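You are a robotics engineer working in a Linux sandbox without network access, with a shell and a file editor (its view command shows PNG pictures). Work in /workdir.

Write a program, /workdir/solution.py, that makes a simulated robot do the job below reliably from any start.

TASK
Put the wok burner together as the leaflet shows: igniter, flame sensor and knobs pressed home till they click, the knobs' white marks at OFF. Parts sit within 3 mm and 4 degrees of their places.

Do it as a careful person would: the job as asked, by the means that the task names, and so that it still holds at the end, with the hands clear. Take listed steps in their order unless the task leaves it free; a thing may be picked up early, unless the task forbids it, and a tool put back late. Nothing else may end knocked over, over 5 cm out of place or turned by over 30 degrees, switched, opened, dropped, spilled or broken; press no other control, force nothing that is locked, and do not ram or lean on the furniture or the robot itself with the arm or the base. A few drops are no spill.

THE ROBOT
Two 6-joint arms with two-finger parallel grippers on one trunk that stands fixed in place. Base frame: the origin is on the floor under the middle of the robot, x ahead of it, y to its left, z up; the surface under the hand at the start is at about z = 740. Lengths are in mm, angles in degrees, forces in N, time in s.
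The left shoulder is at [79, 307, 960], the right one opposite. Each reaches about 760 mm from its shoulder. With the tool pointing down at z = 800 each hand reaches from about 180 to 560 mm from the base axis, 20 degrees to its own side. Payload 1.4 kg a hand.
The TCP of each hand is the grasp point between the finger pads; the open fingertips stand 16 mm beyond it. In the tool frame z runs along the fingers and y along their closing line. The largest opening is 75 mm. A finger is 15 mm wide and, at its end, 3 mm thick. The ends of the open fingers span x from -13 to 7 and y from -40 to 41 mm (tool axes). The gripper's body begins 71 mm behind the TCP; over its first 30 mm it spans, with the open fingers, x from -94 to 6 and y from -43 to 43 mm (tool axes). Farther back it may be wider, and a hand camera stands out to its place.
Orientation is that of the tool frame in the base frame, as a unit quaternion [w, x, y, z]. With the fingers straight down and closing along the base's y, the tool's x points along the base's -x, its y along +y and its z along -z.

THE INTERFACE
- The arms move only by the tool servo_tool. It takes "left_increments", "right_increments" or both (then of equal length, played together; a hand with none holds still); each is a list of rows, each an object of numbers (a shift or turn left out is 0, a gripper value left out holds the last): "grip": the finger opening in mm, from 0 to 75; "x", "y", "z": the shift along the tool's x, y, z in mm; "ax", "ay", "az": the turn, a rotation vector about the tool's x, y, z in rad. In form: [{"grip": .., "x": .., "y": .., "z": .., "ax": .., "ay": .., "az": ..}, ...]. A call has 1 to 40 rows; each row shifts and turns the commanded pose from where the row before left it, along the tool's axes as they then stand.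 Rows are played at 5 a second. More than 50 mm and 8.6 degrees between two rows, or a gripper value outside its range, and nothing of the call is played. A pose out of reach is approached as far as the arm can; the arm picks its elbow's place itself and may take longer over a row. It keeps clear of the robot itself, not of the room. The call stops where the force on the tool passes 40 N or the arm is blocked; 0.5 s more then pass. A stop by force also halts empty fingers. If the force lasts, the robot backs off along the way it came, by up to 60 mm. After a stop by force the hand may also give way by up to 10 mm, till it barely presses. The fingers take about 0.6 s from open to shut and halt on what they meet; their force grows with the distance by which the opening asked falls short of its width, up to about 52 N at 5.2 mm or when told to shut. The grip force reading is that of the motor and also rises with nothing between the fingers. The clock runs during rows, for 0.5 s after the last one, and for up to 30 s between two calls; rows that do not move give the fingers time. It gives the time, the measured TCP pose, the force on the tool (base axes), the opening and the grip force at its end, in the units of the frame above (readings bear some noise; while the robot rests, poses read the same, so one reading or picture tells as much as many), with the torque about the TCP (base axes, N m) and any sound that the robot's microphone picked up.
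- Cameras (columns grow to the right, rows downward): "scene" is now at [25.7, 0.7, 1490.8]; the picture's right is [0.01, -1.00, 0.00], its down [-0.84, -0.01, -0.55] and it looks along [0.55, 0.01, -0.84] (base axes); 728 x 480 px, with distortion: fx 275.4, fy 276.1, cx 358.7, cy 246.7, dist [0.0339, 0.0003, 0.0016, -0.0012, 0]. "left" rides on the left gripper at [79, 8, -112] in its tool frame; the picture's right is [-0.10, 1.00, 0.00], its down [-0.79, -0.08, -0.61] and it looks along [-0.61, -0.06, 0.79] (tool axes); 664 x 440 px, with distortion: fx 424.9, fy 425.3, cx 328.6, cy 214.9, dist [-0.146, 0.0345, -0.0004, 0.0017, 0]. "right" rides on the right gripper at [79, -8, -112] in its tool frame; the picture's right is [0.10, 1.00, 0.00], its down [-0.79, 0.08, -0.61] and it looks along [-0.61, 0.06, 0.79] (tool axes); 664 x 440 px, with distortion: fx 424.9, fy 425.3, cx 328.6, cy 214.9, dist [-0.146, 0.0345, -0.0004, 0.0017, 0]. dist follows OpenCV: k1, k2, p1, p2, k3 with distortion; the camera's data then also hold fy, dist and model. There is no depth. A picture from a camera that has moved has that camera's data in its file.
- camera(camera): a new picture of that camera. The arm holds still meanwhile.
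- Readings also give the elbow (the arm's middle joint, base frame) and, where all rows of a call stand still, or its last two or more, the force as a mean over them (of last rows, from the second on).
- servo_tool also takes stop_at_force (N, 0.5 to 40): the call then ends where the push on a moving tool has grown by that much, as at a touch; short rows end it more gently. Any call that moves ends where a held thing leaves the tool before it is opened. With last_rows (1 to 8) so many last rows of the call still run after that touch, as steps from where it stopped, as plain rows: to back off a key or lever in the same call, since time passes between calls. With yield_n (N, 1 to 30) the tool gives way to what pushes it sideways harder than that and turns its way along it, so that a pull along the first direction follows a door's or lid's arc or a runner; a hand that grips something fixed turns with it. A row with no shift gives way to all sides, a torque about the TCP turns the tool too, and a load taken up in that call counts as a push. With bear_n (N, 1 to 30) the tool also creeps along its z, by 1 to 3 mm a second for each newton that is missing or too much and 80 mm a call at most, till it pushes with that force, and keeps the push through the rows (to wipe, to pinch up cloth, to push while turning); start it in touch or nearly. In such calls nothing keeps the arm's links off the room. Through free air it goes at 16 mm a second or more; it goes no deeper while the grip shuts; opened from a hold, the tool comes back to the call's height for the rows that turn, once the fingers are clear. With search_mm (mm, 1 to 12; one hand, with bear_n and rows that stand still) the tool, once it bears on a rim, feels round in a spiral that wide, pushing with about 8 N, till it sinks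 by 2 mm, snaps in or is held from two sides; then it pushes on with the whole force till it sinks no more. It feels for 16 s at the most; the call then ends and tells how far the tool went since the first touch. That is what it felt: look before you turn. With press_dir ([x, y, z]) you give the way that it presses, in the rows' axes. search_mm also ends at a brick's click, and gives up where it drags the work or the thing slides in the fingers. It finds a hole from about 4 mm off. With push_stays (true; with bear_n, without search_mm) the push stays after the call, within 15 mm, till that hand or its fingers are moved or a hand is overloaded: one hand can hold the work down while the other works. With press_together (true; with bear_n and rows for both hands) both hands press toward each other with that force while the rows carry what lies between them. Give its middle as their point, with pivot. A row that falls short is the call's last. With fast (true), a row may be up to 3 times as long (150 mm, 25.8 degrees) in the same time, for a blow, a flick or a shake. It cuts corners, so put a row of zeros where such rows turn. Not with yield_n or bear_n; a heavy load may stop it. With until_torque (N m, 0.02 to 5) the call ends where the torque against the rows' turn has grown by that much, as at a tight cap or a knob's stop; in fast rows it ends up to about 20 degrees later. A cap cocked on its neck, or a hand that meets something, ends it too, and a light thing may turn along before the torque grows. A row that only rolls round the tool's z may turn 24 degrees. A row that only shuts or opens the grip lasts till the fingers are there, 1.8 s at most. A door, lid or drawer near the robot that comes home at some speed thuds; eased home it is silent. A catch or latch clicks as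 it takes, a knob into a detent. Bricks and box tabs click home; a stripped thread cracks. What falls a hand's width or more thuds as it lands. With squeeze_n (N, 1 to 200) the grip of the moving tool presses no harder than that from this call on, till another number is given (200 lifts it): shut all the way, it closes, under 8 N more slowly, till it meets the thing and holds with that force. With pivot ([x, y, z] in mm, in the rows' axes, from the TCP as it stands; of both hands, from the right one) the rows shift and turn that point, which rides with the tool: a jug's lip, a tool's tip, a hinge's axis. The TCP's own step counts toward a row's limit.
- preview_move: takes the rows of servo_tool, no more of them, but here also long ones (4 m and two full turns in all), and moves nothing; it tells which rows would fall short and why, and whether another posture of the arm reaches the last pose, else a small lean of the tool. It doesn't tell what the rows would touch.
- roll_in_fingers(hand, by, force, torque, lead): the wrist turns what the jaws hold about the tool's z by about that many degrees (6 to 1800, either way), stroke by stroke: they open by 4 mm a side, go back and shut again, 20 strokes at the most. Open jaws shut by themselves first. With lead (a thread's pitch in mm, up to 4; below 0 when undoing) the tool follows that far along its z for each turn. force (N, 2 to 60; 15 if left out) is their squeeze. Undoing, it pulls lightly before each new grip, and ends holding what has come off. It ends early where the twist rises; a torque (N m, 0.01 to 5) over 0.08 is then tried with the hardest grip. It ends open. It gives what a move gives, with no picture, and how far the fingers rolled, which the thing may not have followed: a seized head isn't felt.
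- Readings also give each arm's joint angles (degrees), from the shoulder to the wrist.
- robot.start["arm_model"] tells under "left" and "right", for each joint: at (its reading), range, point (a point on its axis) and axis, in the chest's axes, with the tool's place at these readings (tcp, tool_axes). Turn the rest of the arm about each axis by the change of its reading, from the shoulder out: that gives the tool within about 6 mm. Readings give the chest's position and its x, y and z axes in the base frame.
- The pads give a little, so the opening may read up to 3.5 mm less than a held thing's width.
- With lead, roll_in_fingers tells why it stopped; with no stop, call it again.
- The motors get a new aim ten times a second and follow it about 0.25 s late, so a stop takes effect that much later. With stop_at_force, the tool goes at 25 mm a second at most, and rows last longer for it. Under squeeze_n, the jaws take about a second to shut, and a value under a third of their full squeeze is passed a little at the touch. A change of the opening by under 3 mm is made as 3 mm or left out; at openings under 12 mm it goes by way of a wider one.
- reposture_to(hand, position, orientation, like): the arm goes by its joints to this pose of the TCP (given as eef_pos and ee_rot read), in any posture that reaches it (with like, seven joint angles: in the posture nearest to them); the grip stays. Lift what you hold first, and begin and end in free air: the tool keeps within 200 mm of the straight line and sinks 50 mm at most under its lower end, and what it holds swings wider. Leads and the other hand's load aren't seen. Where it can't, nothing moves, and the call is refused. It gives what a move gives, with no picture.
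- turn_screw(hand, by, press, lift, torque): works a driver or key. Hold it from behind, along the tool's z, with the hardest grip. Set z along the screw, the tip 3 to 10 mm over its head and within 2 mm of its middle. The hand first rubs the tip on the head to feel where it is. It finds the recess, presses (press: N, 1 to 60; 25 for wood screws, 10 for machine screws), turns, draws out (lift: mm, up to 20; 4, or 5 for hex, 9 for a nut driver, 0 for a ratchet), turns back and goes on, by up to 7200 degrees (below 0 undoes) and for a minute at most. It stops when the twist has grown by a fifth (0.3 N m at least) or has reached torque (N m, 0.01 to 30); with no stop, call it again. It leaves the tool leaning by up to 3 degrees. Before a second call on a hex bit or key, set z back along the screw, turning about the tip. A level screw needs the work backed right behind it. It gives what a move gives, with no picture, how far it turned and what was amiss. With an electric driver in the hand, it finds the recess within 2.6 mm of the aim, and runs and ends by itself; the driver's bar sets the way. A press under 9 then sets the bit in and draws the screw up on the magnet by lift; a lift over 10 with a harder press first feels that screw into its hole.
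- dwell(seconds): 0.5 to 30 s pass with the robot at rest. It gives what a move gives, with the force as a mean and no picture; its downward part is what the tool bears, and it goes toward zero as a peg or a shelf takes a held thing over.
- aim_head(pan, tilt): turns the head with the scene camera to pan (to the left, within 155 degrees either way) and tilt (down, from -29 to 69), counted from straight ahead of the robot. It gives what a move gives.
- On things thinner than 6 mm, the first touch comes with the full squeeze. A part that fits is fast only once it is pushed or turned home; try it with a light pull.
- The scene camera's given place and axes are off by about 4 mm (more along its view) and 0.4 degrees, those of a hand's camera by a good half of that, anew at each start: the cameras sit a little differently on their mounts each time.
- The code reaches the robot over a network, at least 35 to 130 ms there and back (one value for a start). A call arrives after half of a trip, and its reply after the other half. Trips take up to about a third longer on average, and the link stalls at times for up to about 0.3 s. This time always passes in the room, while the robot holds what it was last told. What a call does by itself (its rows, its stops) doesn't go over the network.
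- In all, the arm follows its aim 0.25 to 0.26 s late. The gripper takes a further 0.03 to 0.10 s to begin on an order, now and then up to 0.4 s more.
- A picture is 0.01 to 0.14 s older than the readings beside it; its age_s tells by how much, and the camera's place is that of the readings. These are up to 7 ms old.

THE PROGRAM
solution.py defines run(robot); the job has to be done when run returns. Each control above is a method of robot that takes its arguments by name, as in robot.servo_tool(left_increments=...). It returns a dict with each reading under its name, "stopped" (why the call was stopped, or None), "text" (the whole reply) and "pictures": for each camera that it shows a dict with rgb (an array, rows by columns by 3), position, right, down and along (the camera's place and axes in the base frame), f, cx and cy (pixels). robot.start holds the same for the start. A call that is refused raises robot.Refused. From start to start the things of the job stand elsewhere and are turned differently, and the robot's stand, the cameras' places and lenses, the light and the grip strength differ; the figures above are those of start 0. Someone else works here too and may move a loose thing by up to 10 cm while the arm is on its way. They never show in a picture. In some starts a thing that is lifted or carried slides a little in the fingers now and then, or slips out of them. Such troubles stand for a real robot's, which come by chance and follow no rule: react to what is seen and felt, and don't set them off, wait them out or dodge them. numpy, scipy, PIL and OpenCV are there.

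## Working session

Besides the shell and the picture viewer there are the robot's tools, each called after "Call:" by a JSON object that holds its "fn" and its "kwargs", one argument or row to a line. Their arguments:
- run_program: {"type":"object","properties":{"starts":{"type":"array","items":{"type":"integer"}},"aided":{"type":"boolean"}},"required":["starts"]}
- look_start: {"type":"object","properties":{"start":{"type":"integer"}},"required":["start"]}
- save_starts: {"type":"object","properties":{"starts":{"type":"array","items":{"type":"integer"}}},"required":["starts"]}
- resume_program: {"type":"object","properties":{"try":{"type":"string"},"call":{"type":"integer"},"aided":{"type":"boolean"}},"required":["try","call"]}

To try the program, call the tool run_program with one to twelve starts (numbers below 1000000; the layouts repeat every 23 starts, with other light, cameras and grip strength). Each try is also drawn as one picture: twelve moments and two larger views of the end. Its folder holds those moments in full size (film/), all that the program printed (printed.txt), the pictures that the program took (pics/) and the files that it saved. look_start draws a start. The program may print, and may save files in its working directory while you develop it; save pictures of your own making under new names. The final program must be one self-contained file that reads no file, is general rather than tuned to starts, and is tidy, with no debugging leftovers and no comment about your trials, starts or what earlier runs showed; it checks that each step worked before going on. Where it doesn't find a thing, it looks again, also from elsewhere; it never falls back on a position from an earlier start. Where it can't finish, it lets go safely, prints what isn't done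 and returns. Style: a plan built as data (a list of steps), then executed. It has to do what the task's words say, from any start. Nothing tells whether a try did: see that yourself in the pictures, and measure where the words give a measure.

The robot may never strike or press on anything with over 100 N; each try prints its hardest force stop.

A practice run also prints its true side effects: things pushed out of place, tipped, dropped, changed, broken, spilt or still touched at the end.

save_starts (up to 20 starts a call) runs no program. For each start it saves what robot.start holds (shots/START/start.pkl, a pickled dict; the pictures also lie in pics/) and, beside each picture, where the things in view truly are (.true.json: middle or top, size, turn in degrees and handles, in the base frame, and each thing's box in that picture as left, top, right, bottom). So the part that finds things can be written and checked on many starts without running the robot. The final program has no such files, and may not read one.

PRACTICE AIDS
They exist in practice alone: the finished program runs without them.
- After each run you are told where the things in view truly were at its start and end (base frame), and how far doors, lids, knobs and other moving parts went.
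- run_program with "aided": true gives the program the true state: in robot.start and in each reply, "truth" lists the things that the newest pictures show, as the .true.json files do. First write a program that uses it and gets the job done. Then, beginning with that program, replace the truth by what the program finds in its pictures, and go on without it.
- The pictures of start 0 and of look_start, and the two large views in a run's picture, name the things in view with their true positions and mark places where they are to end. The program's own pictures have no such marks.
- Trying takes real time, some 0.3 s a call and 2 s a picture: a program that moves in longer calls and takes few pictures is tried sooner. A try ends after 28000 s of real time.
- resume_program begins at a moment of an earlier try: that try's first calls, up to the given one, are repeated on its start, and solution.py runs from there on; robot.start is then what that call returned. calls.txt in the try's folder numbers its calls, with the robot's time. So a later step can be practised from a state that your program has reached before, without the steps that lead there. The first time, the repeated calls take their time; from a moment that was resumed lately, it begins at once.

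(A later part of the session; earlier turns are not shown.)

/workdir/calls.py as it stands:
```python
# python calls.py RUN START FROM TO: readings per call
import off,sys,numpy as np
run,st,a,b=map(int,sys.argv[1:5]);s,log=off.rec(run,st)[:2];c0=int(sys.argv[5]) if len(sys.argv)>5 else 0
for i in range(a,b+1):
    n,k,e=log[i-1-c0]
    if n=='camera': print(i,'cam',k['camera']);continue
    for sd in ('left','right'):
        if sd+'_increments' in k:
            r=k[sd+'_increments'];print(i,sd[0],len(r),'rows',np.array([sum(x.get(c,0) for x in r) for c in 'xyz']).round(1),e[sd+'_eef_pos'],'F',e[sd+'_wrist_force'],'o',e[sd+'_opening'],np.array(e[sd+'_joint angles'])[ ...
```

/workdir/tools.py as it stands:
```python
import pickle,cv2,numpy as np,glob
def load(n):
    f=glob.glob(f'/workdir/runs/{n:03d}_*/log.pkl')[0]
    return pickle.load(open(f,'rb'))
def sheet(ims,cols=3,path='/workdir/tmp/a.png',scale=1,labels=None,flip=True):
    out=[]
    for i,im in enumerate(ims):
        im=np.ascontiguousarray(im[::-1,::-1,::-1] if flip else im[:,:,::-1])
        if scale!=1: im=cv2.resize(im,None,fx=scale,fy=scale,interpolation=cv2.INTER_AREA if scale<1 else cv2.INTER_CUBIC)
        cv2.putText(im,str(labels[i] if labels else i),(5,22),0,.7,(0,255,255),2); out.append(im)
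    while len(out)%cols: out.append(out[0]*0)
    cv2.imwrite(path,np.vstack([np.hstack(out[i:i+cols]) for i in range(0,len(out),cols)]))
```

```bash
cd /workdir && cat src/g_motion.py src/i_planner.py
```

```text
# ---------------------------------------------------------------- moving

TRAVEL_HEIGHT = TABLE + 165


def eased(pose_at, step):
    """Poses along pose_at(0..1), at most `step` mm apart, with a gentle start and end."""
    samples = [pose_at(share) for share in np.linspace(0, 1, 9)]
    gaps = np.array([gap(a, b) for a, b in zip(samples, samples[1:])])
    length = 8 * max(np.linalg.norm(gaps[:, :3], axis=1).max() / step, np.linalg.norm(gaps[:, 3:], axis=1).max() / 0.12)
    count = max(1, math.ceil(1.57 * length))
    return [pose_at((1 - math.cos(math.pi * k / count)) / 2) for k in range(1, count + 1)]


def between(start, end):
    twist = gap(start, end)
    return lambda share: nudged(start, share * twist)


def row(start, end):
    step = inv(start) @ end
    return dict(zip(("x", "y", "z", "ax", "ay", "az"), np.r_[step[:3, 3], rotvec(step)].tolist()))


class Mover:
    """Drives both arms."""

    def __init__(self, robot, belief):
        self.robot, self.parked, self.middle = robot, set(), 0.0
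        self.arms = [Arm(robot, belief, side) for side in ("left", "right")]

    def call(self, control, **arguments):
        try:
            reply = control(**arguments)
        except self.robot.Refused as refusal:
            raise Failed(f"a move was refused: {refusal}") from refusal
        for arm in self.arms:
            arm.note(reply)
        return reply

    def send(self, rows, aims=None):
        reply = self.call(self.robot.servo_tool, **{arm.side + "_increments": rows[arm] for arm in rows})
        trouble = reply["stopped"] or "out of reach" in reply["text"] and "cut short"
        for arm in rows:
            arm.aim = arm.reading if trouble else aims[arm] if aims else arm.aim
            if arm.load and any(sound in str(reply.get("heard")) for sound in ("snap", "click")):
                arm.load.has_clicked = True
        self.parked -= set(rows)
        if trouble:
            raise Failed(f"a move was {trouble}")

    def play(self, paths):
        """Takes one arm or both through equally long lists of aims."""
        for first in range(0, max(map(len, paths.values())), 40):
            aims = {arm: [arm.aim, *map(arm.in_reach, path[first:first + 40])] for arm, path in paths.items()}
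            self.send({arm: [row(a, b) for a, b in zip(aims[arm], aims[arm][1:])] for arm in paths},
                      {arm: aims[arm][-1] for arm in paths})

    def grip(self, arm, opening):
        self.send({arm: [{"grip": float(opening)}]})

    def shut(self, arm):
        if arm.opening > 2 and not arm.load:
            self.grip(arm, 0)

    def glide(self, arm, aim, step=6):
        self.play({arm: eased(between(arm.aim, aim), step)})

    def relax(self, arm):
        """Takes the strain off an arm that touches something."""
        self.glide(arm, arm.reading, 12)

    def steer(self, arm, tool, tolerance=0.8):
        """Brings the tool to a pose near by, against the joints' friction."""
        for _ in range(10):
            error = gap(arm.frame(), tool)
            if math.hypot(*error[:2]) < tolerance and abs(error[2]) < 2 * tolerance and np.linalg.norm(error[3:]) < 0.015:
                return
            if np.linalg.norm(gap(arm.reading, arm.aim)[:3]) > (30 if arm.load else 15):
                self.relax(arm)
                break
            self.glide(arm, nudged(arm.aim, error * (1 if np.linalg.norm(error[:3]) > 3 else 0.7)))
        if np.linalg.norm(gap(arm.frame(), tool)[:3]) > 5:
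            raise Failed("the hand is held up")

    def travel(self, arm, tool):
        """Goes up, over everything on the table, and down to the pose."""
        points = np.vstack([HAND.points, finger_bulk(round(arm.opening)).points])
        if arm.load:
            points = np.vstack([points, apply(arm.load.local(), arm.load.shape.points)])

        def raised(aim):
            return arm.in_reach(shifted(aim, max(TRAVEL_HEIGHT - apply(aim, points)[:, 2].min(), 0) * UP))

        def straight(start, end):
            return eased(lambda share: arm.in_reach(between(start, end)(share)), 30) + [end]

        droop = np.clip(arm.aim[2, 3] - arm.reading[2, 3], 0, 20) if arm.load else 0
        goal = arm.in_reach(shifted(arm.reading_for(tool), droop * UP))
        if math.hypot(*gap(arm.aim, goal)[:2]) < 12 and np.linalg.norm(gap(arm.aim, goal)[3:]) < 0.15:
            path = straight(arm.aim, goal)
        else:
            ends = raised(arm.aim), raised(goal)
            first, last = (arm.chain.inverse(end) for end in ends)
            across = eased(lambda share: raised(arm.chain.forward(first + share * (last - first))[0]), 40)
            path = straight(arm.aim, ends[0]) + across + [ends[1]] + straight(ends[1], goal)
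        self.play({arm: path})
        if not arm.load and np.linalg.norm(gap(arm.reading, arm.aim)[:3]) > 12:
            arm.aim = arm.reading

    def reposture(self, arm, aim):
        """Goes to the pose by the joints, which also works from an arm that is stretched out."""
        turn = np.roll(Rotation.from_matrix(aim[:3, :3]).as_quat(), 1)
        like = np.insert(np.degrees(arm.chain.inverse(aim)), 2, 0)
        reply = self.call(self.robot.reposture_to, hand=arm.side, position=aim[:3, 3].tolist(),
                          orientation=turn.tolist(), like=like.tolist())
        arm.aim = arm.reading if reply["stopped"] else aim

    def park(self, arm):
        """A hand waits beside the middle line of the work, and watches the work past its shut fingers."""
        if arm not in self.parked:
            foot = arm.chain.points[0]
            side = np.sign(foot[1])
            tool = arm.in_reach(tool_pose((foot[0] + 230, self.middle + 380 * side, TABLE + 260), -34 * side, 32))
            try:
                self.travel(arm, tool)
            except Failed:
                if arm.reading[2, 3] < TRAVEL_HEIGHT + 50:
                    raise
                self.reposture(arm, tool)
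            self.shut(arm)
            self.parked.add(arm)

    def other(self, arm):
        return self.arms[arm is self.arms[0]]
# ---------------------------------------------------------------- choosing arms and grips

# A site for a part: the thing that it lies on, its pose from there in the base's axes, and how deep the part sinks in.
Site = namedtuple("Site", "on local entry")
# A hop carries a part to a site: `hold` is the tool's pose on the part, `spin` the part's turn on the site. A `relay`
# is the hop of the other hand that picks the part up and holds it out.
Hop = namedtuple("Hop", "cost arm grip hold site spin is_last relay", defaults=(None, np.eye(4), False, None))
HOP_COST, GRIP_PLAY, BACK_OFF, KEEP_OFF = 5.0, 16, 60, 150
MEETING_PLACES = [(350, 0, 0), (430, 0, 0)]


def backed(tool, way):
    return tool @ pose((0, 0, -way))


def strain(arm, tool):
    """Straight wrists and bent elbows work best."""
    joints = arm.chain.inverse(tool)
    if joints is None:
        return math.inf
    swivel, _, elbow, _, yaw, roll = np.degrees(joints)
    excess = [(60 - elbow) / 12, (swivel - 50) / 8, (abs(yaw - 90) - 55) / 10, abs(roll) / 70]
    return np.square(np.maximum(excess, 0)).sum()


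def awkwardness(arm, tool):
    """So does a steep hand."""
    lean, bank = np.degrees([math.atan2(-tool[2, 0], -tool[2, 2]), math.asin(np.clip(tool[2, 1], -1, 1))])
    return strain(arm, tool) + ((lean - 10) / 25) ** 2 + (bank / 20) ** 2


def hands_clash(offer, grip, hold):
    """Whether two hands get in each other's way while one comes to the part and the other leaves it."""
    def states(width, tool):
        return [(finger_bulk(width), tool)] + [(finger_bulk(width + GRIP_PLAY), backed(tool, way)) for way in (0, 20, BACK_OFF)]

    giver, taker = states(offer.grip.width, offer.hold), states(grip.width, hold)
    return any(clearance(*one, *other) < 1.5 or clearance(HAND, one[1], HAND, other[1]) < 15
               or clearance(HAND, one[1], *other) < 8 or clearance(*one, HAND, other[1]) < 8
               for one, other in [(giver[0], state) for state in taker] + [(state, taker[0]) for state in giver[1:]])


class Planner:
    """Finds the easiest way for a part to its seat, by way of stops where it is taken anew."""

    def __init__(self, scene, part):
        self.scene, self.part = scene, part
        self.obstacles = [(thing.shape, thing.frame()) for thing in scene.things if thing is not part]
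        self.spins = [pose(yaw=turn) for turn in (ANY_TURN if part.is_round else [0])]

    def room(self, shape, frame, more=()):
        above_table = apply(frame, shape.points)[:, 2].min() - TABLE
        return min([above_table] + [clearance(shape, frame, *obstacle) for obstacle in [*self.obstacles, *more]])

    def crowding(self, arm, grip, tool, part_frame):
        """The cost of working near other things or where the hand had trouble; infinite if it can't come and go."""
        ways = [arm.nearest(backed(tool, way)) for way in (0, 20, BACK_OFF + 5)]
        ends = [arm.chain.inverse(arm.reading_for(shifted(tool, rise * UP))) for rise in (0, self.part.kind.entry + 6)]
        if any(way is None for way in ways + ends):
            return math.inf
        part, fingers = [(self.part.shape, part_frame)], finger_bulk(grip.width + GRIP_PLAY)
        hand_room, finger_room = (min(self.room(shape, way, part) for way in ways) for shape in (HAND, fingers))
        if hand_room < 1 or finger_room < 0.3:
            return math.inf
        mishaps = sum(6 * math.exp(-np.square(gap(tool, other) / sigmas(60, 15)).sum()) for other in arm.mishaps)
        return (max(20 - hand_room, 0) / 9) ** 2 + max(2 - finger_room, 0) ** 2 + mishaps

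    def hazard(self, stop):
        """The cost of standing the part down there: it should be held steady, and well away from the table's edge."""
        frame = self.scene.site_frame(stop)
        if not stop.entry and self.room(self.part.kind.shape, shifted(frame, 3 * UP)) < 2:
            return math.inf
        return (not stop.entry) + max(120 - (frame[0, 3] - self.scene.table_edge()), 0) / 30

    def offers(self):
        """A few different ways to pick up a fallen part as it lies."""
        frame, shape, offers = self.part.frame(), self.part.shape, []
        holds = [(pinch, depth, spin @ hold) for pinch in self.part.kind.pinches for depth in (3, 8)
                 for hold in pinch_poses(pinch, depth) for spin in self.spins if (frame @ spin @ hold)[2, 2] < -0.5]
        options = [Hop(awkwardness(arm, frame @ hold) + 3 / depth, arm, pinch, hold)
                   for arm in self.scene.mover.arms for pinch, depth, hold in holds]
        for hop in sorted((hop for hop in options if hop.cost < math.inf), key=lambda hop: hop.cost):
            is_new = all(hop.arm is not other.arm or hop.grip is not other.grip
                         or np.linalg.norm(gap(hop.hold, other.hold)[3:]) > 0.5 for other in offers)
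            if is_new and len(offers) < 12 and clearance(finger_bulk(hop.grip.width + 8), hop.hold, shape, np.eye(4)) > 0:
                cost = hop.cost + self.crowding(hop.arm, hop.grip, frame @ hop.hold, frame)
                offers += [hop._replace(cost=cost)] * bool(cost < math.inf)
        return offers

    def meetings(self, offer, arm, hold):
        """The offer with each of the sites in the air at which both hands can hold the part, each from its own side."""
        across = unit(offer.hold[:3, 2] - hold[:3, 2]) * np.sign(arm.chain.points[0, 1])
        ahead = unit(np.cross(across, offer.hold[:3, 0]))
        axes = np.array([ahead, across, np.cross(ahead, across)])
        points = np.vstack([self.part.shape.points, apply(hold, HAND.points), apply(offer.hold, HAND.points)])
        for place, sweep in itertools.product(MEETING_PLACES, range(0, 360, 30)):
            frame = pose(place, rot([0, math.radians(sweep), 0]) @ axes)
            frame[2, 3] = TRAVEL_HEIGHT - apply(frame, points)[:, 2].min()
            cost = strain(offer.arm, frame @ offer.hold)
            if cost < math.inf:
                cost += (strain(arm, frame @ hold) + strain(arm, backed(frame @ hold, KEEP_OFF))) / 2
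                site = Site(self.scene.base, inv(self.scene.base.frame()) @ frame, 0)
                yield offer._replace(cost=offer.cost + cost + (frame[2, 3] - TRAVEL_HEIGHT) / 50, site=site)

    def relay(self, offers, arm, grip, hold):
        """The easiest way for the other hand to bring the part to this hold; None if there is none."""
        facing = [offer for offer in offers if offer.arm is not arm and offer.hold[:3, 2] @ hold[:3, 2] < 0.3]
        meetings = [hop for offer in facing if not hands_clash(offer, grip, hold)
                    for hop in self.meetings(offer, arm, hold) if hop.cost < math.inf]
        return min(meetings, key=lambda hop: hop.cost, default=None)

    def tug(self):
        """How fingertips can pull a far knob nearer by its bar, which turns into line as they close: arm, hold, way."""
        frame, options = self.part.frame(), []
        for arm, tip, turn, lean, roll in itertools.product(
                self.scene.mover.arms, BAR_TIPS, range(-20, 25, 5), range(30, 62, 2), range(-30, 45, 15)):
            spot = apply(frame, tip.spot)
            tool = tool_pose(spot, arm.outward(spot) + turn, lean) @ pose(yaw=roll) @ pose(-pad_spot(3))
            askew = math.degrees(math.acos(min(abs(tool[:3, 1] @ frame[:3, tip.axis]), 1)))
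            if askew < 50 and arm.chain.inverse(arm.reading_for(tool)) is not None:
                room = self.room(HAND, tool)
                options += [((askew / 15) ** 2 + (max(15 - room, 0) / 4) ** 2, arm, tip, tool)] * bool(room > 1)
        if not options:
            raise Failed("no hand can get at it")
        _, arm, tip, tool = min(options, key=lambda option: option[0])
        return Hop(0, arm, tip._replace(width=tip.width + 10), inv(frame) @ tool)

    def first_hop(self, stops, seat, by_relay=False):
        """The first hop of the best route, with the cost of the whole route; None if there is no route."""
        stops = [stop for stop in stops if self.hazard(stop) < math.inf]
        kind, spins, sites = self.part.kind, self.spins, [None, *stops, seat]
        frames = [self.part.frame()] + [self.scene.site_frame(site) for site in sites[1:]]
        holds = [(arm, grip, lean, grip_pose(grip, turn, lean)) for arm in self.scene.mover.arms
                 for grip in kind.grips for turn in grip.turns for lean in range(-15, 60, 5)]
        costs = np.array([[[awkwardness(arm, frame @ spin @ hold) for spin in spins]
                           for arm, _, _, hold in holds] for frame in frames])
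        costs[1:-1] += np.array([self.hazard(site) for site in stops]).reshape(-1, 1, 1)
        if kind.clicks:  # it takes a straight push, and a knob's turn is best seen along its bar
            costs[-1] += np.array([[(lean / 14) ** 2 + 15 * (kind is KNOB) * hold[Y, Y] ** 2] for _, _, lean, hold in holds])
        checked, relays = set(), {}
        if by_relay:
            offers, costs[0] = self.offers(), math.inf
            for (k, (arm, grip, lean, hold)), spin in itertools.product(enumerate(holds), range(0, len(spins), 2)):
                if lean % 15 == 0 and (relay := self.relay(offers, arm, grip, spins[spin] @ hold)):
                    relays[k, spin], costs[0, k, spin] = relay, relay.cost + HOP_COST
                    checked.add((0, k, spin))
        while True:
            best = costs.min(2)
            hops = best[:, None] + best[None] + HOP_COST
            if by_relay and kind is KNOB:  # its mark has to be seen first
                hops[0, [site is seat for site in sites]] = math.inf
            totals, previous = shortest_path(hops.min(2), indices=0, return_predecessors=True)
            if math.isinf(totals[-1]):
                return None
            node, choices = len(sites) - 1, []
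            while node:
                k = hops[previous[node], node].argmin()
                choices += [(end, k, costs[end, k].argmin()) for end in (node, previous[node])]
                node = previous[node]
            if checked.issuperset(choices):
                break
            for node, k, spin in set(choices) - checked:
                arm, grip, _, hold = holds[k]
                costs[node, k, spin] += self.crowding(arm, grip, frames[node] @ spins[spin] @ hold, frames[node])
            checked.update(choices)
        (node, k, put), (_, _, taken) = choices[-2:]
        arm, grip, _, hold = holds[k]
        return Hop(totals[-1], arm, grip, spins[taken] @ hold, sites[node], spins[put] @ inv(spins[taken]),
                   node == len(sites) - 1, relays.get((k, taken)))
```

```bash
cd /workdir && cat src/j_hands.py src/k_job.py
```

```text
# ---------------------------------------------------------------- handling

SLIDING_FORCES, RUBBING_FORCE, PRESS_FORCES = (9.0, 24.0), 3.5, (8, 14, 20, 26, 32)
DIP, TUG = math.radians(4), 65


class Hands:
    """Takes, puts and presses things."""

    def __init__(self, scene):
        self.scene, self.mover = scene, scene.mover

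    def reach_round(self, arm, thing, hold, grip):
        """Brings the open fingers to where they hold the thing, looking on the way."""
        def tool_at(way):
            tool = backed(thing.frame() @ hold, way)
            return tool if arm.nearest(tool) is None else arm.nearest(tool)

        self.mover.grip(arm, grip.width + GRIP_PLAY)
        self.mover.travel(arm, tool_at(BACK_OFF))
        for way, tolerance, least in ((20, 2.0, SEEN), (0, 0.8, GLIMPSED)):
            self.scene.look(arm, shaded=None if way else thing)
            if (thing.score or 0) < least and not isinstance(thing.parent, Arm):
                self.scene.forget(thing)
                raise Failed("it is not where it was")
            self.mover.steer(arm, tool_at(way), tolerance)

    def pinch(self, arm, grip):
        self.mover.grip(arm, 0)
        if not grip.width - 4.5 < arm.opening < grip.width + 2:
            raise Failed("the fingers did not close on it squarely")

    def take(self, part, hop):
        """Grips the part; gives the hop that would put it back."""
        arm, scene = hop.arm, self.scene
        self.mover.park(self.mover.other(arm))
        self.reach_round(arm, part, hop.hold, hop.grip)
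        part.was_taken = True
        self.pinch(arm, hop.grip)
        if part.shape is part.kind.stored:
            holder = Thing(scene.belief, Shape(part.shape.solids[-1:]))
            holder.put(part, np.eye(4), np.zeros(6))
            holder.attach(scene.belief)
            scene.things.append(holder)
            part.shape = part.kind.shape
        part.loosen(sigmas((0.7, 0.7, 0.2), (0.7, 0.7, 2 * (not part.is_round))))
        scene.look(arm, gripping=True)
        carrier = min([scene.base, *scene.trays], key=lambda thing: np.linalg.norm(gap(thing.frame(), part.frame())[:3]))
        origin = Site(carrier, self.misplacement(part, Site(carrier, np.eye(4), 0)), part.kind.entry)
        part.attach(arm)
        arm.load = part
        return hop._replace(site=origin, spin=np.eye(4), is_last=False)

    def hand_over(self, part, hop):
        """The hand that has picked the part up holds it out, the other takes it, and the empty one withdraws."""
        leaving, taker = hop, hop.arm
        self.bring(part, hop.relay, 0)
        try:
            self.mover.travel(taker, backed(part.frame() @ hop.hold, KEEP_OFF))
            self.reach_round(taker, part, hop.hold, hop.grip)
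            self.pinch(taker, hop.grip)
            part.attach(taker)
            part.loosen(sigmas(1.5, 2), part.shape.middle)
            leaving, hop.relay.arm.load, taker.load = hop.relay, None, part
        finally:
            self.release(leaving.arm, leaving.grip, KEEP_OFF)
            self.mover.park(leaving.arm)

    def misplacement(self, part, site):
        """The part's pose from the site."""
        return inv(self.scene.site_frame(site)) @ part.frame()

    def check_load(self, arm, may_slide=False):
        if arm.opening < 3:
            raise Failed("it has slipped out of the fingers")
        self.scene.track_load(arm, may_slide)

    def tool_over(self, part, hop, height):
        return shifted(self.scene.site_frame(hop.site) @ hop.spin, height * UP) @ inv(part.local())

    def bring(self, part, hop, height):
        """Lifts the held part, carries it to that height over the site, and sees how it lies in the fingers."""
        self.mover.glide(hop.arm, shifted(hop.arm.aim, (part.kind.entry + 10) * UP), 5)
        self.mover.travel(hop.arm, self.tool_over(part, hop, height))
        self.check_load(hop.arm, may_slide=True)
        part.has_clicked = False

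    def hover(self, part, hop):
        """Brings the held part to just above where it enters the site."""
        self.bring(part, hop, hop.site.entry + 45)
        if self.scene.base.score is not None and self.scene.base.score < GLIMPSED:
            self.scene.forget(self.scene.base)
            self.scene.find_base()
            self.bring(part, hop, hop.site.entry + 45)
        self.mover.steer(hop.arm, self.tool_over(part, hop, hop.site.entry + 9), 1.5)
        self.check_load(hop.arm)
        self.mover.steer(hop.arm, self.tool_over(part, hop, hop.site.entry + 3), 0.7)

    def corners(self, part, hop):
        """The corners of a square foot, each with the hop that dips it into the slot first; the easiest first."""
        planner = Planner(self.scene, part)

        def effort(dipped):
            tool = self.tool_over(part, dipped, hop.site.entry)
            return awkwardness(hop.arm, hop.arm.reading_for(tool)) - min(planner.room(HAND, tool), 20) / 5

        corners = [np.array([x, y, 0]) for x in (-1, 1) for y in (-1, 1)]
        dips = [hop._replace(spin=pose(1.5 * UP - corner * (4, 2.5, 0), rot(DIP * np.cross(UP, corner)))) for corner in corners]
        return sorted(zip(corners, dips), key=lambda pair: effort(pair[1]))

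    def is_down(self, part, site):
        """Whether the part is deep and straight enough in the site to be let go or pressed."""
        off = self.misplacement(part, site)
        is_askew = part.kind is KNOB and site.entry and abs(yaw_of(off)) > 2.5
        return -5 < off[2, 3] < np.clip(site.entry - 2, 2.5, 5.5) and math.hypot(*off[:2, 3]) < 4 and not is_askew

    def sink(self, part, hop, corner):
        """Lowers the held part into the site. On the rim it is rubbed towards the dipped corner, or else the middle."""
        arm, axes = hop.arm, self.scene.site_frame(hop.site)[:3, :3]
        rim = shifted(arm.aim, (hop.site.entry - 2 - self.misplacement(part, hop.site)[2, 3]) * UP)
        bottom = nudged(arm.aim, gap(arm.frame(), self.tool_over(part, hop, -2)))
        if corner is None:
            self.mover.glide(arm, bottom, 3)
            self.check_load(arm)
            if self.is_down(part, hop.site):
                return
            ways = [unit(self.misplacement(part, hop.site)[:3, 3] * (-1, -1, 0))]
        else:
            ways = [corner * (0, 1, 0), corner * (1, 0.3, 0)]
        for way in [0 * UP] + ways:
            self.mover.glide(arm, arm.leaning(rim, RUBBING_FORCE * axes @ way - UP), 4)
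        self.mover.glide(arm, bottom if corner is None else arm.leaning(bottom, axes @ corner), 4)
        if not self.is_down(part, hop.site):
            self.mover.play({arm: [arm.leaning(bottom, 1.5 * heading(turn) - 3 * UP) for turn in range(0, 400, 40)] + [bottom]})
        self.check_load(arm)

    def press(self, part, hop):
        """Presses harder and harder till the part clicks."""
        arm = hop.arm
        tool = arm.reading_for(self.tool_over(part, hop, -1))
        for force in PRESS_FORCES:
            if not part.has_clicked:
                self.mover.glide(arm, arm.leaning(tool, -force * UP), 8)
        self.mover.relax(arm)

    def put(self, part, hop):
        """Carries the held part to the site and sets it in."""
        if not self.is_down(part, hop.site):
            entries = self.corners(part, hop)[:2] if part.kind is SUPPORT and hop.site.entry else [(None, hop)] * 2
            for corner, approach in 2 * entries:
                self.hover(part, approach)
                self.sink(part, hop, corner)
                if self.is_down(part, hop.site):
                    break
            else:
                raise Failed("it does not go in")
        if part.kind.clicks and hop.is_last:
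            self.press(part, hop)

    def lower(self, arm):
        """Lowers a part that hangs in the air till it or the hand rests on something."""
        part = arm.load
        points = np.vstack([apply(part.frame(), part.shape.points), apply(arm.frame(), HAND.points)])
        height = Relief([thing for thing in self.scene.things if thing is not part]).drop(points)
        if height > 5:
            self.mover.glide(arm, shifted(arm.aim, -height * UP), 10)

    def release(self, arm, grip, way=BACK_OFF):
        """Lets go of what the hand holds, backs away from it, and sees whether it has stayed."""
        part = arm.load
        if part and arm.opening >= 3:
            with contextlib.suppress(Failed):
                self.lower(arm)
        with contextlib.suppress(Failed):
            self.mover.relax(arm)
        arm.load = None
        if part:
            part.attach(self.scene.base)
            part.loosen(sigmas(1.0, (1.5, 1.5, 1.5 * (not part.is_round))))
            if arm.opening < 3:
                self.scene.forget(part)
                return
        self.mover.grip(arm, grip.width + GRIP_PLAY)
        self.mover.glide(arm, backed(arm.reading, 20), 6)
        self.mover.glide(arm, backed(arm.aim, way - 20), 15)
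        for eye in self.scene.watchers(arm, part) if part else [arm]:
            self.scene.look(eye)
            if part and part.score is not None:
                if part.score < (GLIMPSED if eye is arm else SEEN) and not part.has_clicked:
                    self.scene.confirm(part)
                break

    def draw_nearer(self, part):
        """Pulls a knob that is too far off to be taken towards the arm."""
        try:
            if part.kind is not KNOB:
                raise Failed("no hand can take it")
            hop = Planner(self.scene, part).tug()
            arm, part.was_taken = hop.arm, True
            self.mover.park(self.mover.other(arm))
            try:
                self.reach_round(arm, part, hop.hold, hop.grip)
                self.mover.grip(arm, 0)
                outward = heading(arm.outward(part.frame()[:3, 3]))
                self.mover.glide(arm, nudged(arm.aim, np.r_[3 * UP - TUG * outward, 0.2 * np.cross(UP, outward)]), 4)
                part.put(self.scene.belief, shifted(part.frame(), -TUG * outward), np.zeros(6))
            finally:
                self.mover.grip(arm, hop.grip.width + GRIP_PLAY)
                self.mover.glide(arm, shifted(arm.reading, 30 * UP), 8)
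        finally:
            self.scene.forget(part)

    def drag_base(self, goal):
        """Slides the base in both hands, which lift a little and match their force to its friction."""
        base, arms = self.scene.base, self.mover.arms
        start = base.frame()
        holds, way = [inv(start) @ arm.frame() for arm in arms], gap(start, goal)[:3]
        length, forces = np.linalg.norm(way), [SLIDING_FORCES[0] * unit(way) for _ in arms]

        def felt():
            hands, held = np.array([arm.frame()[:3, 3] for arm in arms]), np.array([hold[:3, 3] for hold in holds])
            turn = rot(UP * angle_about(UP, held[1] - held[0], hands[1] - hands[0]))
            return pose((*(hands.mean(0) - turn @ held.mean(0))[:2], TABLE), turn)

        try:
            for _ in range(8 + int(length / 15)):
                done = gap(start, felt())[:3] @ unit(way)
                if done > length + 2:
                    break
                tools = [between(start, goal)(min(done + 22, length + 7) / length) @ hold for hold in holds]
                aims = [arm.leaning(arm.reading_for(tool), force + 0.3 * np.linalg.norm(force) * UP)
                        for arm, tool, force in zip(arms, tools, forces)]
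                self.mover.play({arm: [between(arm.aim, aim)(k / 8) for k in range(1, 9)] for arm, aim in zip(arms, aims)})
                forces = [force + 0.12 * gap(arm.frame(), tool)[:3] * [1, 1, 0] for arm, tool, force in zip(arms, tools, forces)]
                forces = [unit(force) * min(np.linalg.norm(force), SLIDING_FORCES[1]) for force in forces]
        finally:
            self.mover.play({arm: [between(arm.aim, arm.reading)(k / 10) for k in range(1, 11)] for arm in arms})
            base.put(self.scene.belief, felt(), sigmas((5, 5, 0.3), (0.2, 0.2, 2)))
        for arm in arms:
            self.scene.look(arm, gripping=True)

    def slide_base(self, goal):
        """Takes the base by its two near slots, one in each hand, and slides it to the goal."""
        base, used = self.scene.base, []
        slots = sorted(sorted(SLOTS, key=lambda slot: (goal @ slot)[0, 3])[:2], key=lambda slot: -(goal @ slot)[1, 3])
        try:
            for arm, slot in zip(self.mover.arms, slots):
                used.append(arm)
                self.reach_round(arm, base, slot @ grip_pose(SLOT_GRIP, 180, 45), SLOT_GRIP)
                self.pinch(arm, SLOT_GRIP)
            for _ in range(2):
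                if np.linalg.norm(gap(base.frame(), goal)[:3]) > 10:
                    self.drag_base(goal)
        finally:
            for arm in used:
                self.mover.grip(arm, SLOT_GRIP.width + GRIP_PLAY)
            for arm in used:
                self.release(arm, SLOT_GRIP)

    def carry(self, part, hop):
        """Makes one hop. A part that can't go there is put back."""
        first, back = hop.relay or hop, None
        try:
            back = self.take(part, first)
            if hop.relay:
                self.hand_over(part, hop)
            self.put(part, hop)
        except Failed:
            arm = hop.arm if hop.arm.load else first.arm
            arm.mishaps.append(arm.frame())
            if back and back.arm.load and arm.opening >= 3 and not part.has_clicked:
                self.put(part, back)
            raise
        finally:
            holder = hop if hop.arm.load else first
            self.release(holder.arm, holder.grip)
        if hop.relay and part.kind is KNOB:
            self.scene.forget(part)


# ---------------------------------------------------------------- the job

# A step is tried so many times; one that tidies up is done even when an earlier one has failed.
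Step = namedtuple("Step", "name action arguments tries tidies", defaults=((), 3, False))


class Job:
    def __init__(self, robot):
        self.scene = Scene(robot)
        self.mover, self.hands = self.scene.mover, Hands(self.scene)
        self.free_seats, self.fitted, self.base_home = list(SEATS), [], None

    def survey(self):
        self.scene.survey()
        self.base_home = self.scene.base.frame()

    def move_base(self, goal):
        scene = self.scene
        scene.find_base()
        for _ in range(3):
            off = gap(scene.base.frame(), goal)
            if math.hypot(*off[:2]) < 15 and abs(off[5]) < 0.1:
                return
            self.clear_hands()
            self.hands.slide_base(goal)
        raise Failed("the base does not come along")

    def draw_base_near(self):
        """The burner is out of reach where it stands, so the base is drawn in between the trays."""
        x, y = np.mean([tray.frame()[:2, 3] for tray in self.scene.trays], axis=0)
        self.move_base(pose((x - 60, y, TABLE), yaw=90 * round(yaw_of(self.base_home) / 90)))

    def put_base_back(self):
        if self.base_home is not None:
            self.move_base(self.base_home)

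    def site_of(self, seat):
        on = next((part for part, _ in self.fitted if part.kind is seat.on), self.scene.base)
        return Site(on, seat.local, seat.kind.entry)

    def is_seated(self, part, site):
        off, middle = self.hands.misplacement(part, site), part.shape.middle
        if np.linalg.norm((apply(off, middle) - middle)[:2]) > 4 + 4 * part.has_clicked:
            return False
        if part.kind.clicks:
            return part.has_clicked and (part.is_round or abs(yaw_of(off)) < 3.5)
        return off[2, 3] < 2.5 and tilt_of(off) < (3.5 if part.is_round else 6)

    def choose(self, seat, parts):
        """The part that is easiest to bring to the seat, and its first hop if it has one."""
        kind, site = seat.kind, self.site_of(seat)
        stops = [self.site_of(other) for other in self.free_seats if other.kind is kind is SUPPORT and other is not seat]
        stops += [Site(self.scene.base, pose(spot, yaw=turn), 0) for spot in BARE_SPOTS for turn in range(0, 360, 30)
                  if not kind.is_round]
        stops += [site] * kind.clicks
        options = [(part, Planner(self.scene, part).first_hop(stops, site, by_relay)) for part in parts
                   for by_relay in {False, tilt_of(part.frame()) > 10}]
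        return min(options, key=lambda option: option[1].cost if option[1] else math.inf)

    def fit(self, kind):
        """Brings a part of this kind to the farthest of its free seats; one that has been taken up goes first."""
        self.draw_base_near()
        seat = max((seat for seat in self.free_seats if seat.kind is kind),
                   key=lambda seat: self.scene.site_frame(self.site_of(seat))[:2, 3] @ [2, 1])
        parts = [part for part in self.scene.parts if part.kind is kind and all(part is not done for done, _ in self.fitted)]
        site = self.site_of(seat)
        for _ in range(6):
            known = self.scene.find([part for part in parts if part.was_taken] or parts)
            if self.is_seated(known[0], site):
                return self.count_in(known[0], seat)
            part, hop = self.choose(seat, known)
            if hop:
                self.hands.carry(part, hop)
            else:
                self.hands.draw_nearer(part)
        raise Failed("it does not come to sit in its place")

    def count_in(self, part, seat):
        base = self.scene.base
        part.put(base, inv(base.frame()) @ self.scene.site_frame(self.site_of(seat)),
                 sigmas((0.7, 0.7, 0.2), (0.2, 0.2, 2 * (not part.is_round))))
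        self.fitted.append((part, seat))
        self.free_seats = [other for other in self.free_seats if other is not seat]

    def clear_hands(self):
        for arm in self.mover.arms:
            self.mover.park(arm)


def build_plan(job):
    return [Step("find the base and the parts", job.survey),
            Step("draw the base near", job.draw_base_near),
            *(Step(f"fit the {seat.kind.name}", job.fit, (seat.kind,), tries=6) for seat in SEATS),
            Step("put the base back", job.put_base_back, tidies=True),
            Step("clear the hands", job.clear_hands, tidies=True)]


def execute(job, step):
    for _ in range(step.tries):
        try:
            step.action(*step.arguments)
            return True
        except Failed as trouble:
            print(f"Trying to {step.name}: {trouble}.")
            with contextlib.suppress(Failed):
                job.clear_hands()
    return False


def run(robot):
    job, not_done = Job(robot), []
    for step in build_plan(job):
        if (not_done and not step.tidies) or not execute(job, step):
            not_done.append(step.name)
    print("Not done: " + ", ".join(not_done) if not_done else "The burner is put together.")
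```

```bash
cd /workdir && cat dev.py rp.py ov.py sh.sh off.py; bash sh.sh 31 86 1 24
```

```text
# ======== dev wrappers
import time, traceback
np.set_printoptions(suppress=True,linewidth=200,precision=1)
DEV={}
def nm(t): return t.kind.name[:3]+t.kind.name[-2:] if t.kind else 'base' if t.shape is BASE else 'tray' if t.shape is TRAY else 'hold'
def off_txt(f): return '%s tilt %.1f yaw %.1f'%(f[:3,3].round(1),tilt_of(f),yaw_of(f))
def wrapm(cls,name,after=None,before=None):
    o=getattr(cls,name)
    def f(s,*a,**k):
        if before: before(s,*a,**k)
        r=o(s,*a,**k)
        if after: after(s,r,*a,**k)
        return r
    setattr(cls,name,f)
import builtins
def P(*a):
    if 'f' not in DEV: DEV['f']=sys.stdout if DEV.get('replay') else open('log.txt','w')
    builtins.print('%3d %4.0f'%(ncall(),DEV['rec'].t),*a,flush=True,file=DEV['f'])
def print(*a,**k): P('!!',*a);DEV.get('replay') or builtins.print(ncall(),*[str(x)[:110] for x in a],**k)
def tr():
    t=[t for t in DEV['rec'].log[-1][2].get('truth') or [] if 'base' not in t['name'] and 'tray' not in t['name']]
    if not t or 'part' not in DEV: return ''
    t=min(t,key=lambda t:np.linalg.norm(np.array(t['centre'])-apply(DEV['part'].frame(),DEV['part'].shape.middle)))
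    return 'TRUE %s y%d t%d'%(np.array(t['centre'],int),t['yaw'],t['tilt'])
def _look(s,r,arm,*a,**k):
    if DEV.get("on_look"): DEV["on_look"](s,arm,r)
    if "QUIET" in globals(): return
    P('   look',arm.side[0],'f%.2f'%(arm.fingers.score or 0),' '.join('%s%.2f'%(nm(t),t.score) for t in s.things if t.score is not None))
wrapm(Scene,'look',_look)
wrapm(Scene,'search',lambda s,r,pic,arm,things,*a:P('   found',[(nm(t),t.frame()[:3,3].round().tolist(),round(float(t.score),2)) for t in things if t in s.things]))
wrapm(Mover,'steer',lambda s,r,arm,tool,tol=0:P('   steer err',gap(arm.frame(),tool)*[1,1,1,57,57,57],'lag',gap(arm.reading,arm.aim)[:3]))
wrapm(Hands,'take',before=lambda s,p,h:P('TAKE',nm(p),p.frame()[:3,3].round(),h.arm.side,'w',h.grip.width,'lean %.0f'%(180-tilt_of(h.hold)),'last' if h.is_last else 'stop',h.site.local[:3,3].round(),'cost %.0f'%h.cost),
      after=lambda s,r,p,h:P('  held: opening %.1f'%h.arm.opening,'vs plan',off_txt(h.hold@p.local())))
wrapm(Hands,'check_load',lambda s,r,arm,**k:P('   load',arm.load.local()[:3,3],'open %.1f'%arm.opening,'sc %.2f'%(arm.load.score or 0),'off',off_txt(s.misplacement(arm.load,DEV['hop'].site)),'wt %.0f'%tilt_of(arm.load.frame()),tr()))
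wrapm(Hands,'put',before=lambda s,p,h:DEV.update(hop=h,part=p),after=lambda s,r,p,h:P('  put ->',r,off_txt(s.misplacement(p,h.site))))
wrapm(Hands,'hand_over',before=lambda s,p,h:(DEV.update(hop=h.relay,part=p),P('HANDOVER to',h.arm.side,'lean %.0f'%(180-tilt_of(h.hold)),'at',off_txt(s.scene.site_frame(h.relay.site)),'cost %.0f'%h.cost)),after=lambda s,r,p,h:P('  handed: opening %.1f'%h.arm.opening,'vs plan',off_txt(h.hold@p.local())))
_make_out=make_out
def make_out(views,kind,relief,spot,hints):
    r=_make_out(views,kind,relief,spot,hints);P('MADE OUT',kind.name,spot.round(),'%.2f'%r[0],r[1] is not None and off_txt(r[1]@pose(kind.shape.middle)),[(t['centre'],t['yaw'],t['tilt']) for t in DEV['rec'].log[-1][2].get('truth') or [] if np.linalg.norm(t['centre']-spot)<50 and 'tray' not in t['name']]);return r
wrapm(Planner,'tug',lambda s,r:(DEV.update(part=s.part),P('DRAG',nm(s.part),s.part.frame()[:3,3].round(),r.arm.side,r.grip,'tilt %.0f'%(180-tilt_of(s.part.frame()@r.hold)),(s.part.frame()@r.hold)[:3,:3].round(2).tolist())))
wrapm(Hands,'sink',before=lambda s,p,h,c:P('  sink',c))
wrapm(Hands,'release',lambda s,r,arm,*g:DEV.get('part') and DEV.get('hop') and P('  released',off_txt(s.misplacement(DEV['part'],DEV['hop'].site)),tr()))
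wrapm(Hands,'slide_base',before=lambda s,g:(DEV.pop('part',0),P('SLIDE',off_txt(s.scene.base.frame()),'to',off_txt(g))),after=lambda s,r,g:P('  slid',off_txt(s.scene.base.frame())))
def _send(s,r,rows,aims=None):
    d=DEV['rec'].log[-1][2]
    if d.get('heard'): P('   HEARD',d['heard'])
    f=sys._getframe(3).f_code.co_name,sys._getframe(4).f_code.co_name
    if 'drag_base' in f+(sys._getframe(2).f_code.co_name,): P('    drag',*[(arm.reading[:3,3].round(),np.array(d[arm.side+'_wrist_force'])) for arm in rows],[(t['centre'],t['yaw'],t['tilt']) for t in d.get('truth') or [] if 'base' in t['name']])
    if {'sink','press','draw_nearer'}&set(f) and 'steer' not in f and 'travel' not in f:
        for arm in rows: P('    ',f[1] if f[0]=='glide' else f[0],arm.side[0],'lag',gap(arm.reading,arm.aim)[:3],'F',np.array(d[arm.side+'_wrist_force']),'off' if arm.load else '',off_txt(DEV['job'].hands.misplacement(arm.load,DEV['hop'].site)) if arm.load else arm.reading[:3,3],tr())
import sys
wrapm(Mover,'send',_send)
wrapm(Hands,'drag_base',lambda s,r,g:P('  dragged',off_txt(s.scene.base.frame())))
wrapm(Job,'__init__',lambda s,r,robot:DEV.update(job=s))
import pickle,io,base64,zlib
def dumps(obj):
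    G=globals();ids={}
    for n,v in list(G.items()):
        if isinstance(v,type) and n[0].isupper() and v.__module__==Job.__module__: ids[id(v)]=(n,)
        if n.isupper() and isinstance(v,(Shape,Kind,Grip)): ids[id(v)]=(n,)
        if n.isupper() and isinstance(v,Kind):
            ids[id(v.shape)]=(n,'shape')
            if v.stored: ids[id(v.stored)]=(n,'stored')
    for k,s in enumerate(SEATS): ids[id(s)]=('SEATS',k)
    ids[id(DEV['rec'])]=('robot',)
    class Pk(pickle.Pickler):
        def persistent_id(s,o): return ids.get(id(o))
    f=io.BytesIO();Pk(f).dump(obj);return zlib.compress(f.getvalue())
def loads(b):
    G=globals()
    class U(pickle.Unpickler):
        def persistent_load(s,p):
            if p[0]=='robot': return DEV['rec']
            return G[p[0]] if len(p)==1 else G[p[0]][p[1]] if isinstance(p[1],int) else getattr(G[p[0]],p[1])
    return U(io.BytesIO(zlib.decompress(b))).load()
def ncall(): return len(DEV['rec'].log)+DEV.get('call0',0)
def keep(job,*a):
    open(DEV.get('dir','.')+'/job_%04d.pkl'%ncall(),'wb').write(dumps((job,ncall())))
wrapm(Job,'fit',before=keep);wrapm(Job,'put_base_back',before=keep)
_run=run
def run(robot):
    rec=DEV['rec']=robot if DEV.get('replay') else Rec(robot)
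    try: _run(rec)
    except Exception: traceback.print_exc(file=sys.stdout)
    if not DEV.get('replay') and 'truth' in rec.start: rec.camera(camera='scene')
    P('END',[nm(p) for p,_ in DEV['job'].fitted])
    if not DEV.get('replay'): rec.save()
# exact replay: python rp.py RUN START FROM UPTO -> tmp/ov/CALL.png overlays, tmp/st/CALL.pkl states (before each look)
# begins at the last job pickle at or before FROM; NEW=1 uses the current solution.py
import sys,glob,os,pickle,shutil,io
import off
from off import Replay
run_,start,frm,upto=map(int,sys.argv[1:5])
d=glob.glob(f'/workdir/runs/{run_:03d}_start{start}')[0]
src=open('/workdir/solution.py' if os.environ.get('NEW') else d+'/solution.py').read()
exec(compile(src,'sol','exec'))
for p in ('tmp/ov','tmp/st'): shutil.rmtree(p,ignore_errors=True);os.makedirs(p)
class Rp(Replay):
    t=0
    def __init__(s,*a):
        super().__init__(*a);s.full=s.log;s.log=[];s.Refused=KeyError
    def __getattr__(s,name):
        def f(**kw):
            if ncall()>=upto or len(s.log)>=len(s.full): sys.stdout.flush();os._exit(0)
            n,k,e=s.full[len(s.log)]
            assert n==name,(n,name,len(s.log))
            s.log.append((n,k,e));s.last=off.unpack(e);s.t=e.get('time_s',s.t);return s.last
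        return f
r=Rp(run_,start);DEV['replay']=True;DEV['dir']='tmp/st'
def before(s,arm,gripping=False,**k):
    if ncall()+1>=frm: open(f'tmp/st/{ncall()+1:04d}.pkl','wb').write(dumps((s,arm,gripping,r.full[len(r.log)][2])))
wrapm(Scene,'look',before=before)
def on_look(s,arm,pic):
    if ncall()>=frm: cv2.imwrite(f'tmp/ov/{ncall():04d}.png',off.overlay(s,arm,pic,2)[:,:,::-1])
DEV['on_look']=on_look
jobs=[f for f in sorted(glob.glob(d+'/job_*.pkl')) if int(f[-8:-4])<=frm]
if jobs:
    DEV['rec']=r;job,n=loads(open(jobs[-1],'rb').read());DEV['job']=job
    c0=loads(base64.b64decode(STATE))[1] if 'STATE' in globals() else 0
    DEV['call0']=c0;r.log=r.full[:n-c0]
    for step in build_plan(job)[2+len(job.fitted):]: execute(*([job,step] if execute.__code__.co_argcount==2 else [step]))
else: run(r)
# python ov.py COLS SCALE [crop x0,y0,x1,y1] calls...
import sys,cv2,numpy as np
from tools import sheet
cols,scale=int(sys.argv[1]),float(sys.argv[2]);a=sys.argv[3:];crop=None
if ',' in a[0]: crop=list(map(int,a.pop(0).split(',')))
ims=[cv2.imread(f'/workdir/tmp/ov/{int(n):04d}.png')[:,:,::-1] for n in a]
if crop: ims=[i[crop[1]:crop[3],crop[0]:crop[2]] for i in ims]
sheet(ims,cols,flip=False,scale=scale,labels=a)
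# sh.sh RUN START FROM TO [grep -v pattern]
awk -v a=$3 -v b=$4 '{n=$1+0; if(n>=a && n<=b) print}' runs/0$1_start$2/log.txt | grep -v -E "found \[\]|${5:-   look}" | sed -E 's/ +/ /g; s/\[ /[/g' | cut -c1-${W:-175}
# offline helpers
import pickle,glob,time,sys,os
for f in sorted(glob.glob('/workdir/src/[a-y]_*.py')): exec(compile(open(f).read(),f,'exec'))
from tools import sheet
np.set_printoptions(suppress=True,linewidth=200,precision=2)
def rec(run,start=None):
    f=glob.glob(f'/workdir/runs/{run:03d}_start{"*" if start is None else start}*/rec.pkl')[0]
    return pickle.load(open(f,'rb'))
def unpack(e):
    e=dict(e)
    if e.get('pictures'): e['pictures']={k:dict(v,rgb=cv2.imdecode(v['rgb'],1)) for k,v in e['pictures'].items()}
    return e
class Replay:
    def __init__(s,run,start=None): s.start,s.log=rec(run,start)[:2];s.i=0;s.truth={}
    def __getattr__(s,name):
        def f(**kw):
            n,k,e=s.log[s.i];s.i+=1
            assert n==name,(n,name,s.i)
            for t in e.get('truth') or []: s.truth[(t['name'],tuple(t['centre']))]=t
            s.last=unpack(e);return s.last
        return f
def overlay(scene,arm,pic,scale=1.5):
    im=cv2.resize((255*(pic.rgb/255.)**.7).astype(np.uint8),None,fx=scale,fy=scale,interpolation=cv2.INTER_CUBIC);txt=[]
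    for t in scene.things+([arm.fingers] if arm.fingers.shape and not arm.load else []):
        fr=t.relative_to(arm.camera)[0];c=pic.visible(t.shape,fr,[] if t is arm.fingers else scene.surroundings(arm,t))
        if not len(c.place): continue
        P=pic.project(c.place)
        for p,o in zip(P,c.is_outline):
            u,v=((p+.5)*scale-.5).round().astype(int); im[v:v+2,u:u+2]=(255,0,0) if o else (0,200,255)
        txt.append((P.mean(0)*scale,'-' if t.score is None else '%.2f'%t.score))
    im=np.ascontiguousarray(im[::-1,::-1])
    for p,t in txt: cv2.putText(im,t,(int(im.shape[1]-p[0]),int(im.shape[0]-p[1])),0,.5,(255,255,0),1)
    return im
def stored(kind): return kind.stored or kind.shape

def state(n,path='/workdir/tmp/st/%04d.pkl'):
    import zlib,io
    G=globals()
    class U(pickle.Unpickler):
        def persistent_load(s,p):
            if p[0]=='robot': return None
            return G[p[0]] if len(p)==1 else G[p[0]][p[1]] if isinstance(p[1],int) else getattr(G[p[0]],p[1])
    o=U(io.BytesIO(zlib.decompress(open(path%n,'rb').read()))).load()
    if len(o)==2: return o[0]
    sc,arm,gr,e=o
    class One:
        def camera(s,camera): return unpack(e)
    sc.robot=One();return sc,arm,gr
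 5 10 found [('tray', [496.0, 391.0, 740.0], 0.85)]
 8 19 found [('tray', [482.0, -192.0, 740.0], 0.96)]
 10 25 found [('base', [646.0, 109.0, 740.0], 0.75)]
 12 34 found [('igner', [381.0, -149.0, 744.0], 0.91), ('flaor', [379.0, -250.0, 744.0], 0.94), ('panrt', [449.0, -297.0, 744.0], 0.96)]
 14 47 found [('panrt', [449.0, -177.0, 744.0], 0.98), ('panrt', [524.0, -179.0, 744.0], 0.97), ('panrt', [522.0, -300.0, 744.0], 0.92)]
 16 60 found [('knoob', [611.0, -324.0, 744.0], 0.84)]
 18 70 found [('knoob', [710.0, -253.0, 740.0], 0.97)]
 21 84 found [('outwn', [417.0, 345.0, 744.0], 0.98), ('innap', [385.0, 482.0, 744.0], 0.98)]
 23 94 found [('burdy', [580.0, 338.0, 744.0], 0.97), ('outng', [503.0, 464.0, 744.0], 0.95)]
```

```bash
cd /workdir && python rp.py 31 86 14 19 | tail -8 && ls tmp/ov && python ov.py 2 0.55 16 17 18 2>&1 | tail -1; python calls.py 31 86 15 18
```

```text
 12   34    look r f0.96 tray0.85
 12   34    found [('igner', [381.0, -149.0, 744.0], 0.91), ('flaor', [379.0, -250.0, 744.0], 0.94), ('panrt', [449.0, -297.0, 744.0], 0.96)]
 14   47    look r f0.75 tray0.87 base0.82 panrt0.83
 14   47    found [('panrt', [449.0, -177.0, 744.0], 0.98), ('panrt', [524.0, -179.0, 744.0], 0.97), ('panrt', [522.0, -300.0, 744.0], 0.92)]
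 16   60    look r f0.72 tray0.90 base0.91 panrt0.96 igner0.94 panrt0.96 panrt0.97 panrt0.96
 16   60    found [('knoob', [611.0, -324.0, 744.0], 0.84)]
 18   70    look r f0.95 tray0.81 panrt0.37 panrt0.93
 18   70    found [('knoob', [710.0, -253.0, 740.0], 0.97)]
0014.png
0016.png
0018.png
TypeError: 'NoneType' object is not subscriptable
15 r 13 rows [  18.9 -185.6    1.3] [480.7, -327.2, 942.7] F [-0.4, 0.5, -0.1] o 0.0 [ -1.  40.  58.  78.  90. -28.]  
16 cam right
17 r 12 rows [-75.8 -14.5  42.2] [564.0, -318.0, 909.7] F [1.4, 0.0, -0.7] o 0.0 [-2. 56. 37. 73. 90. -4.]  
18 cam right
```

```bash
cd /workdir && python ov.py 2 0.6 16 18
```

```text
(no output)
```

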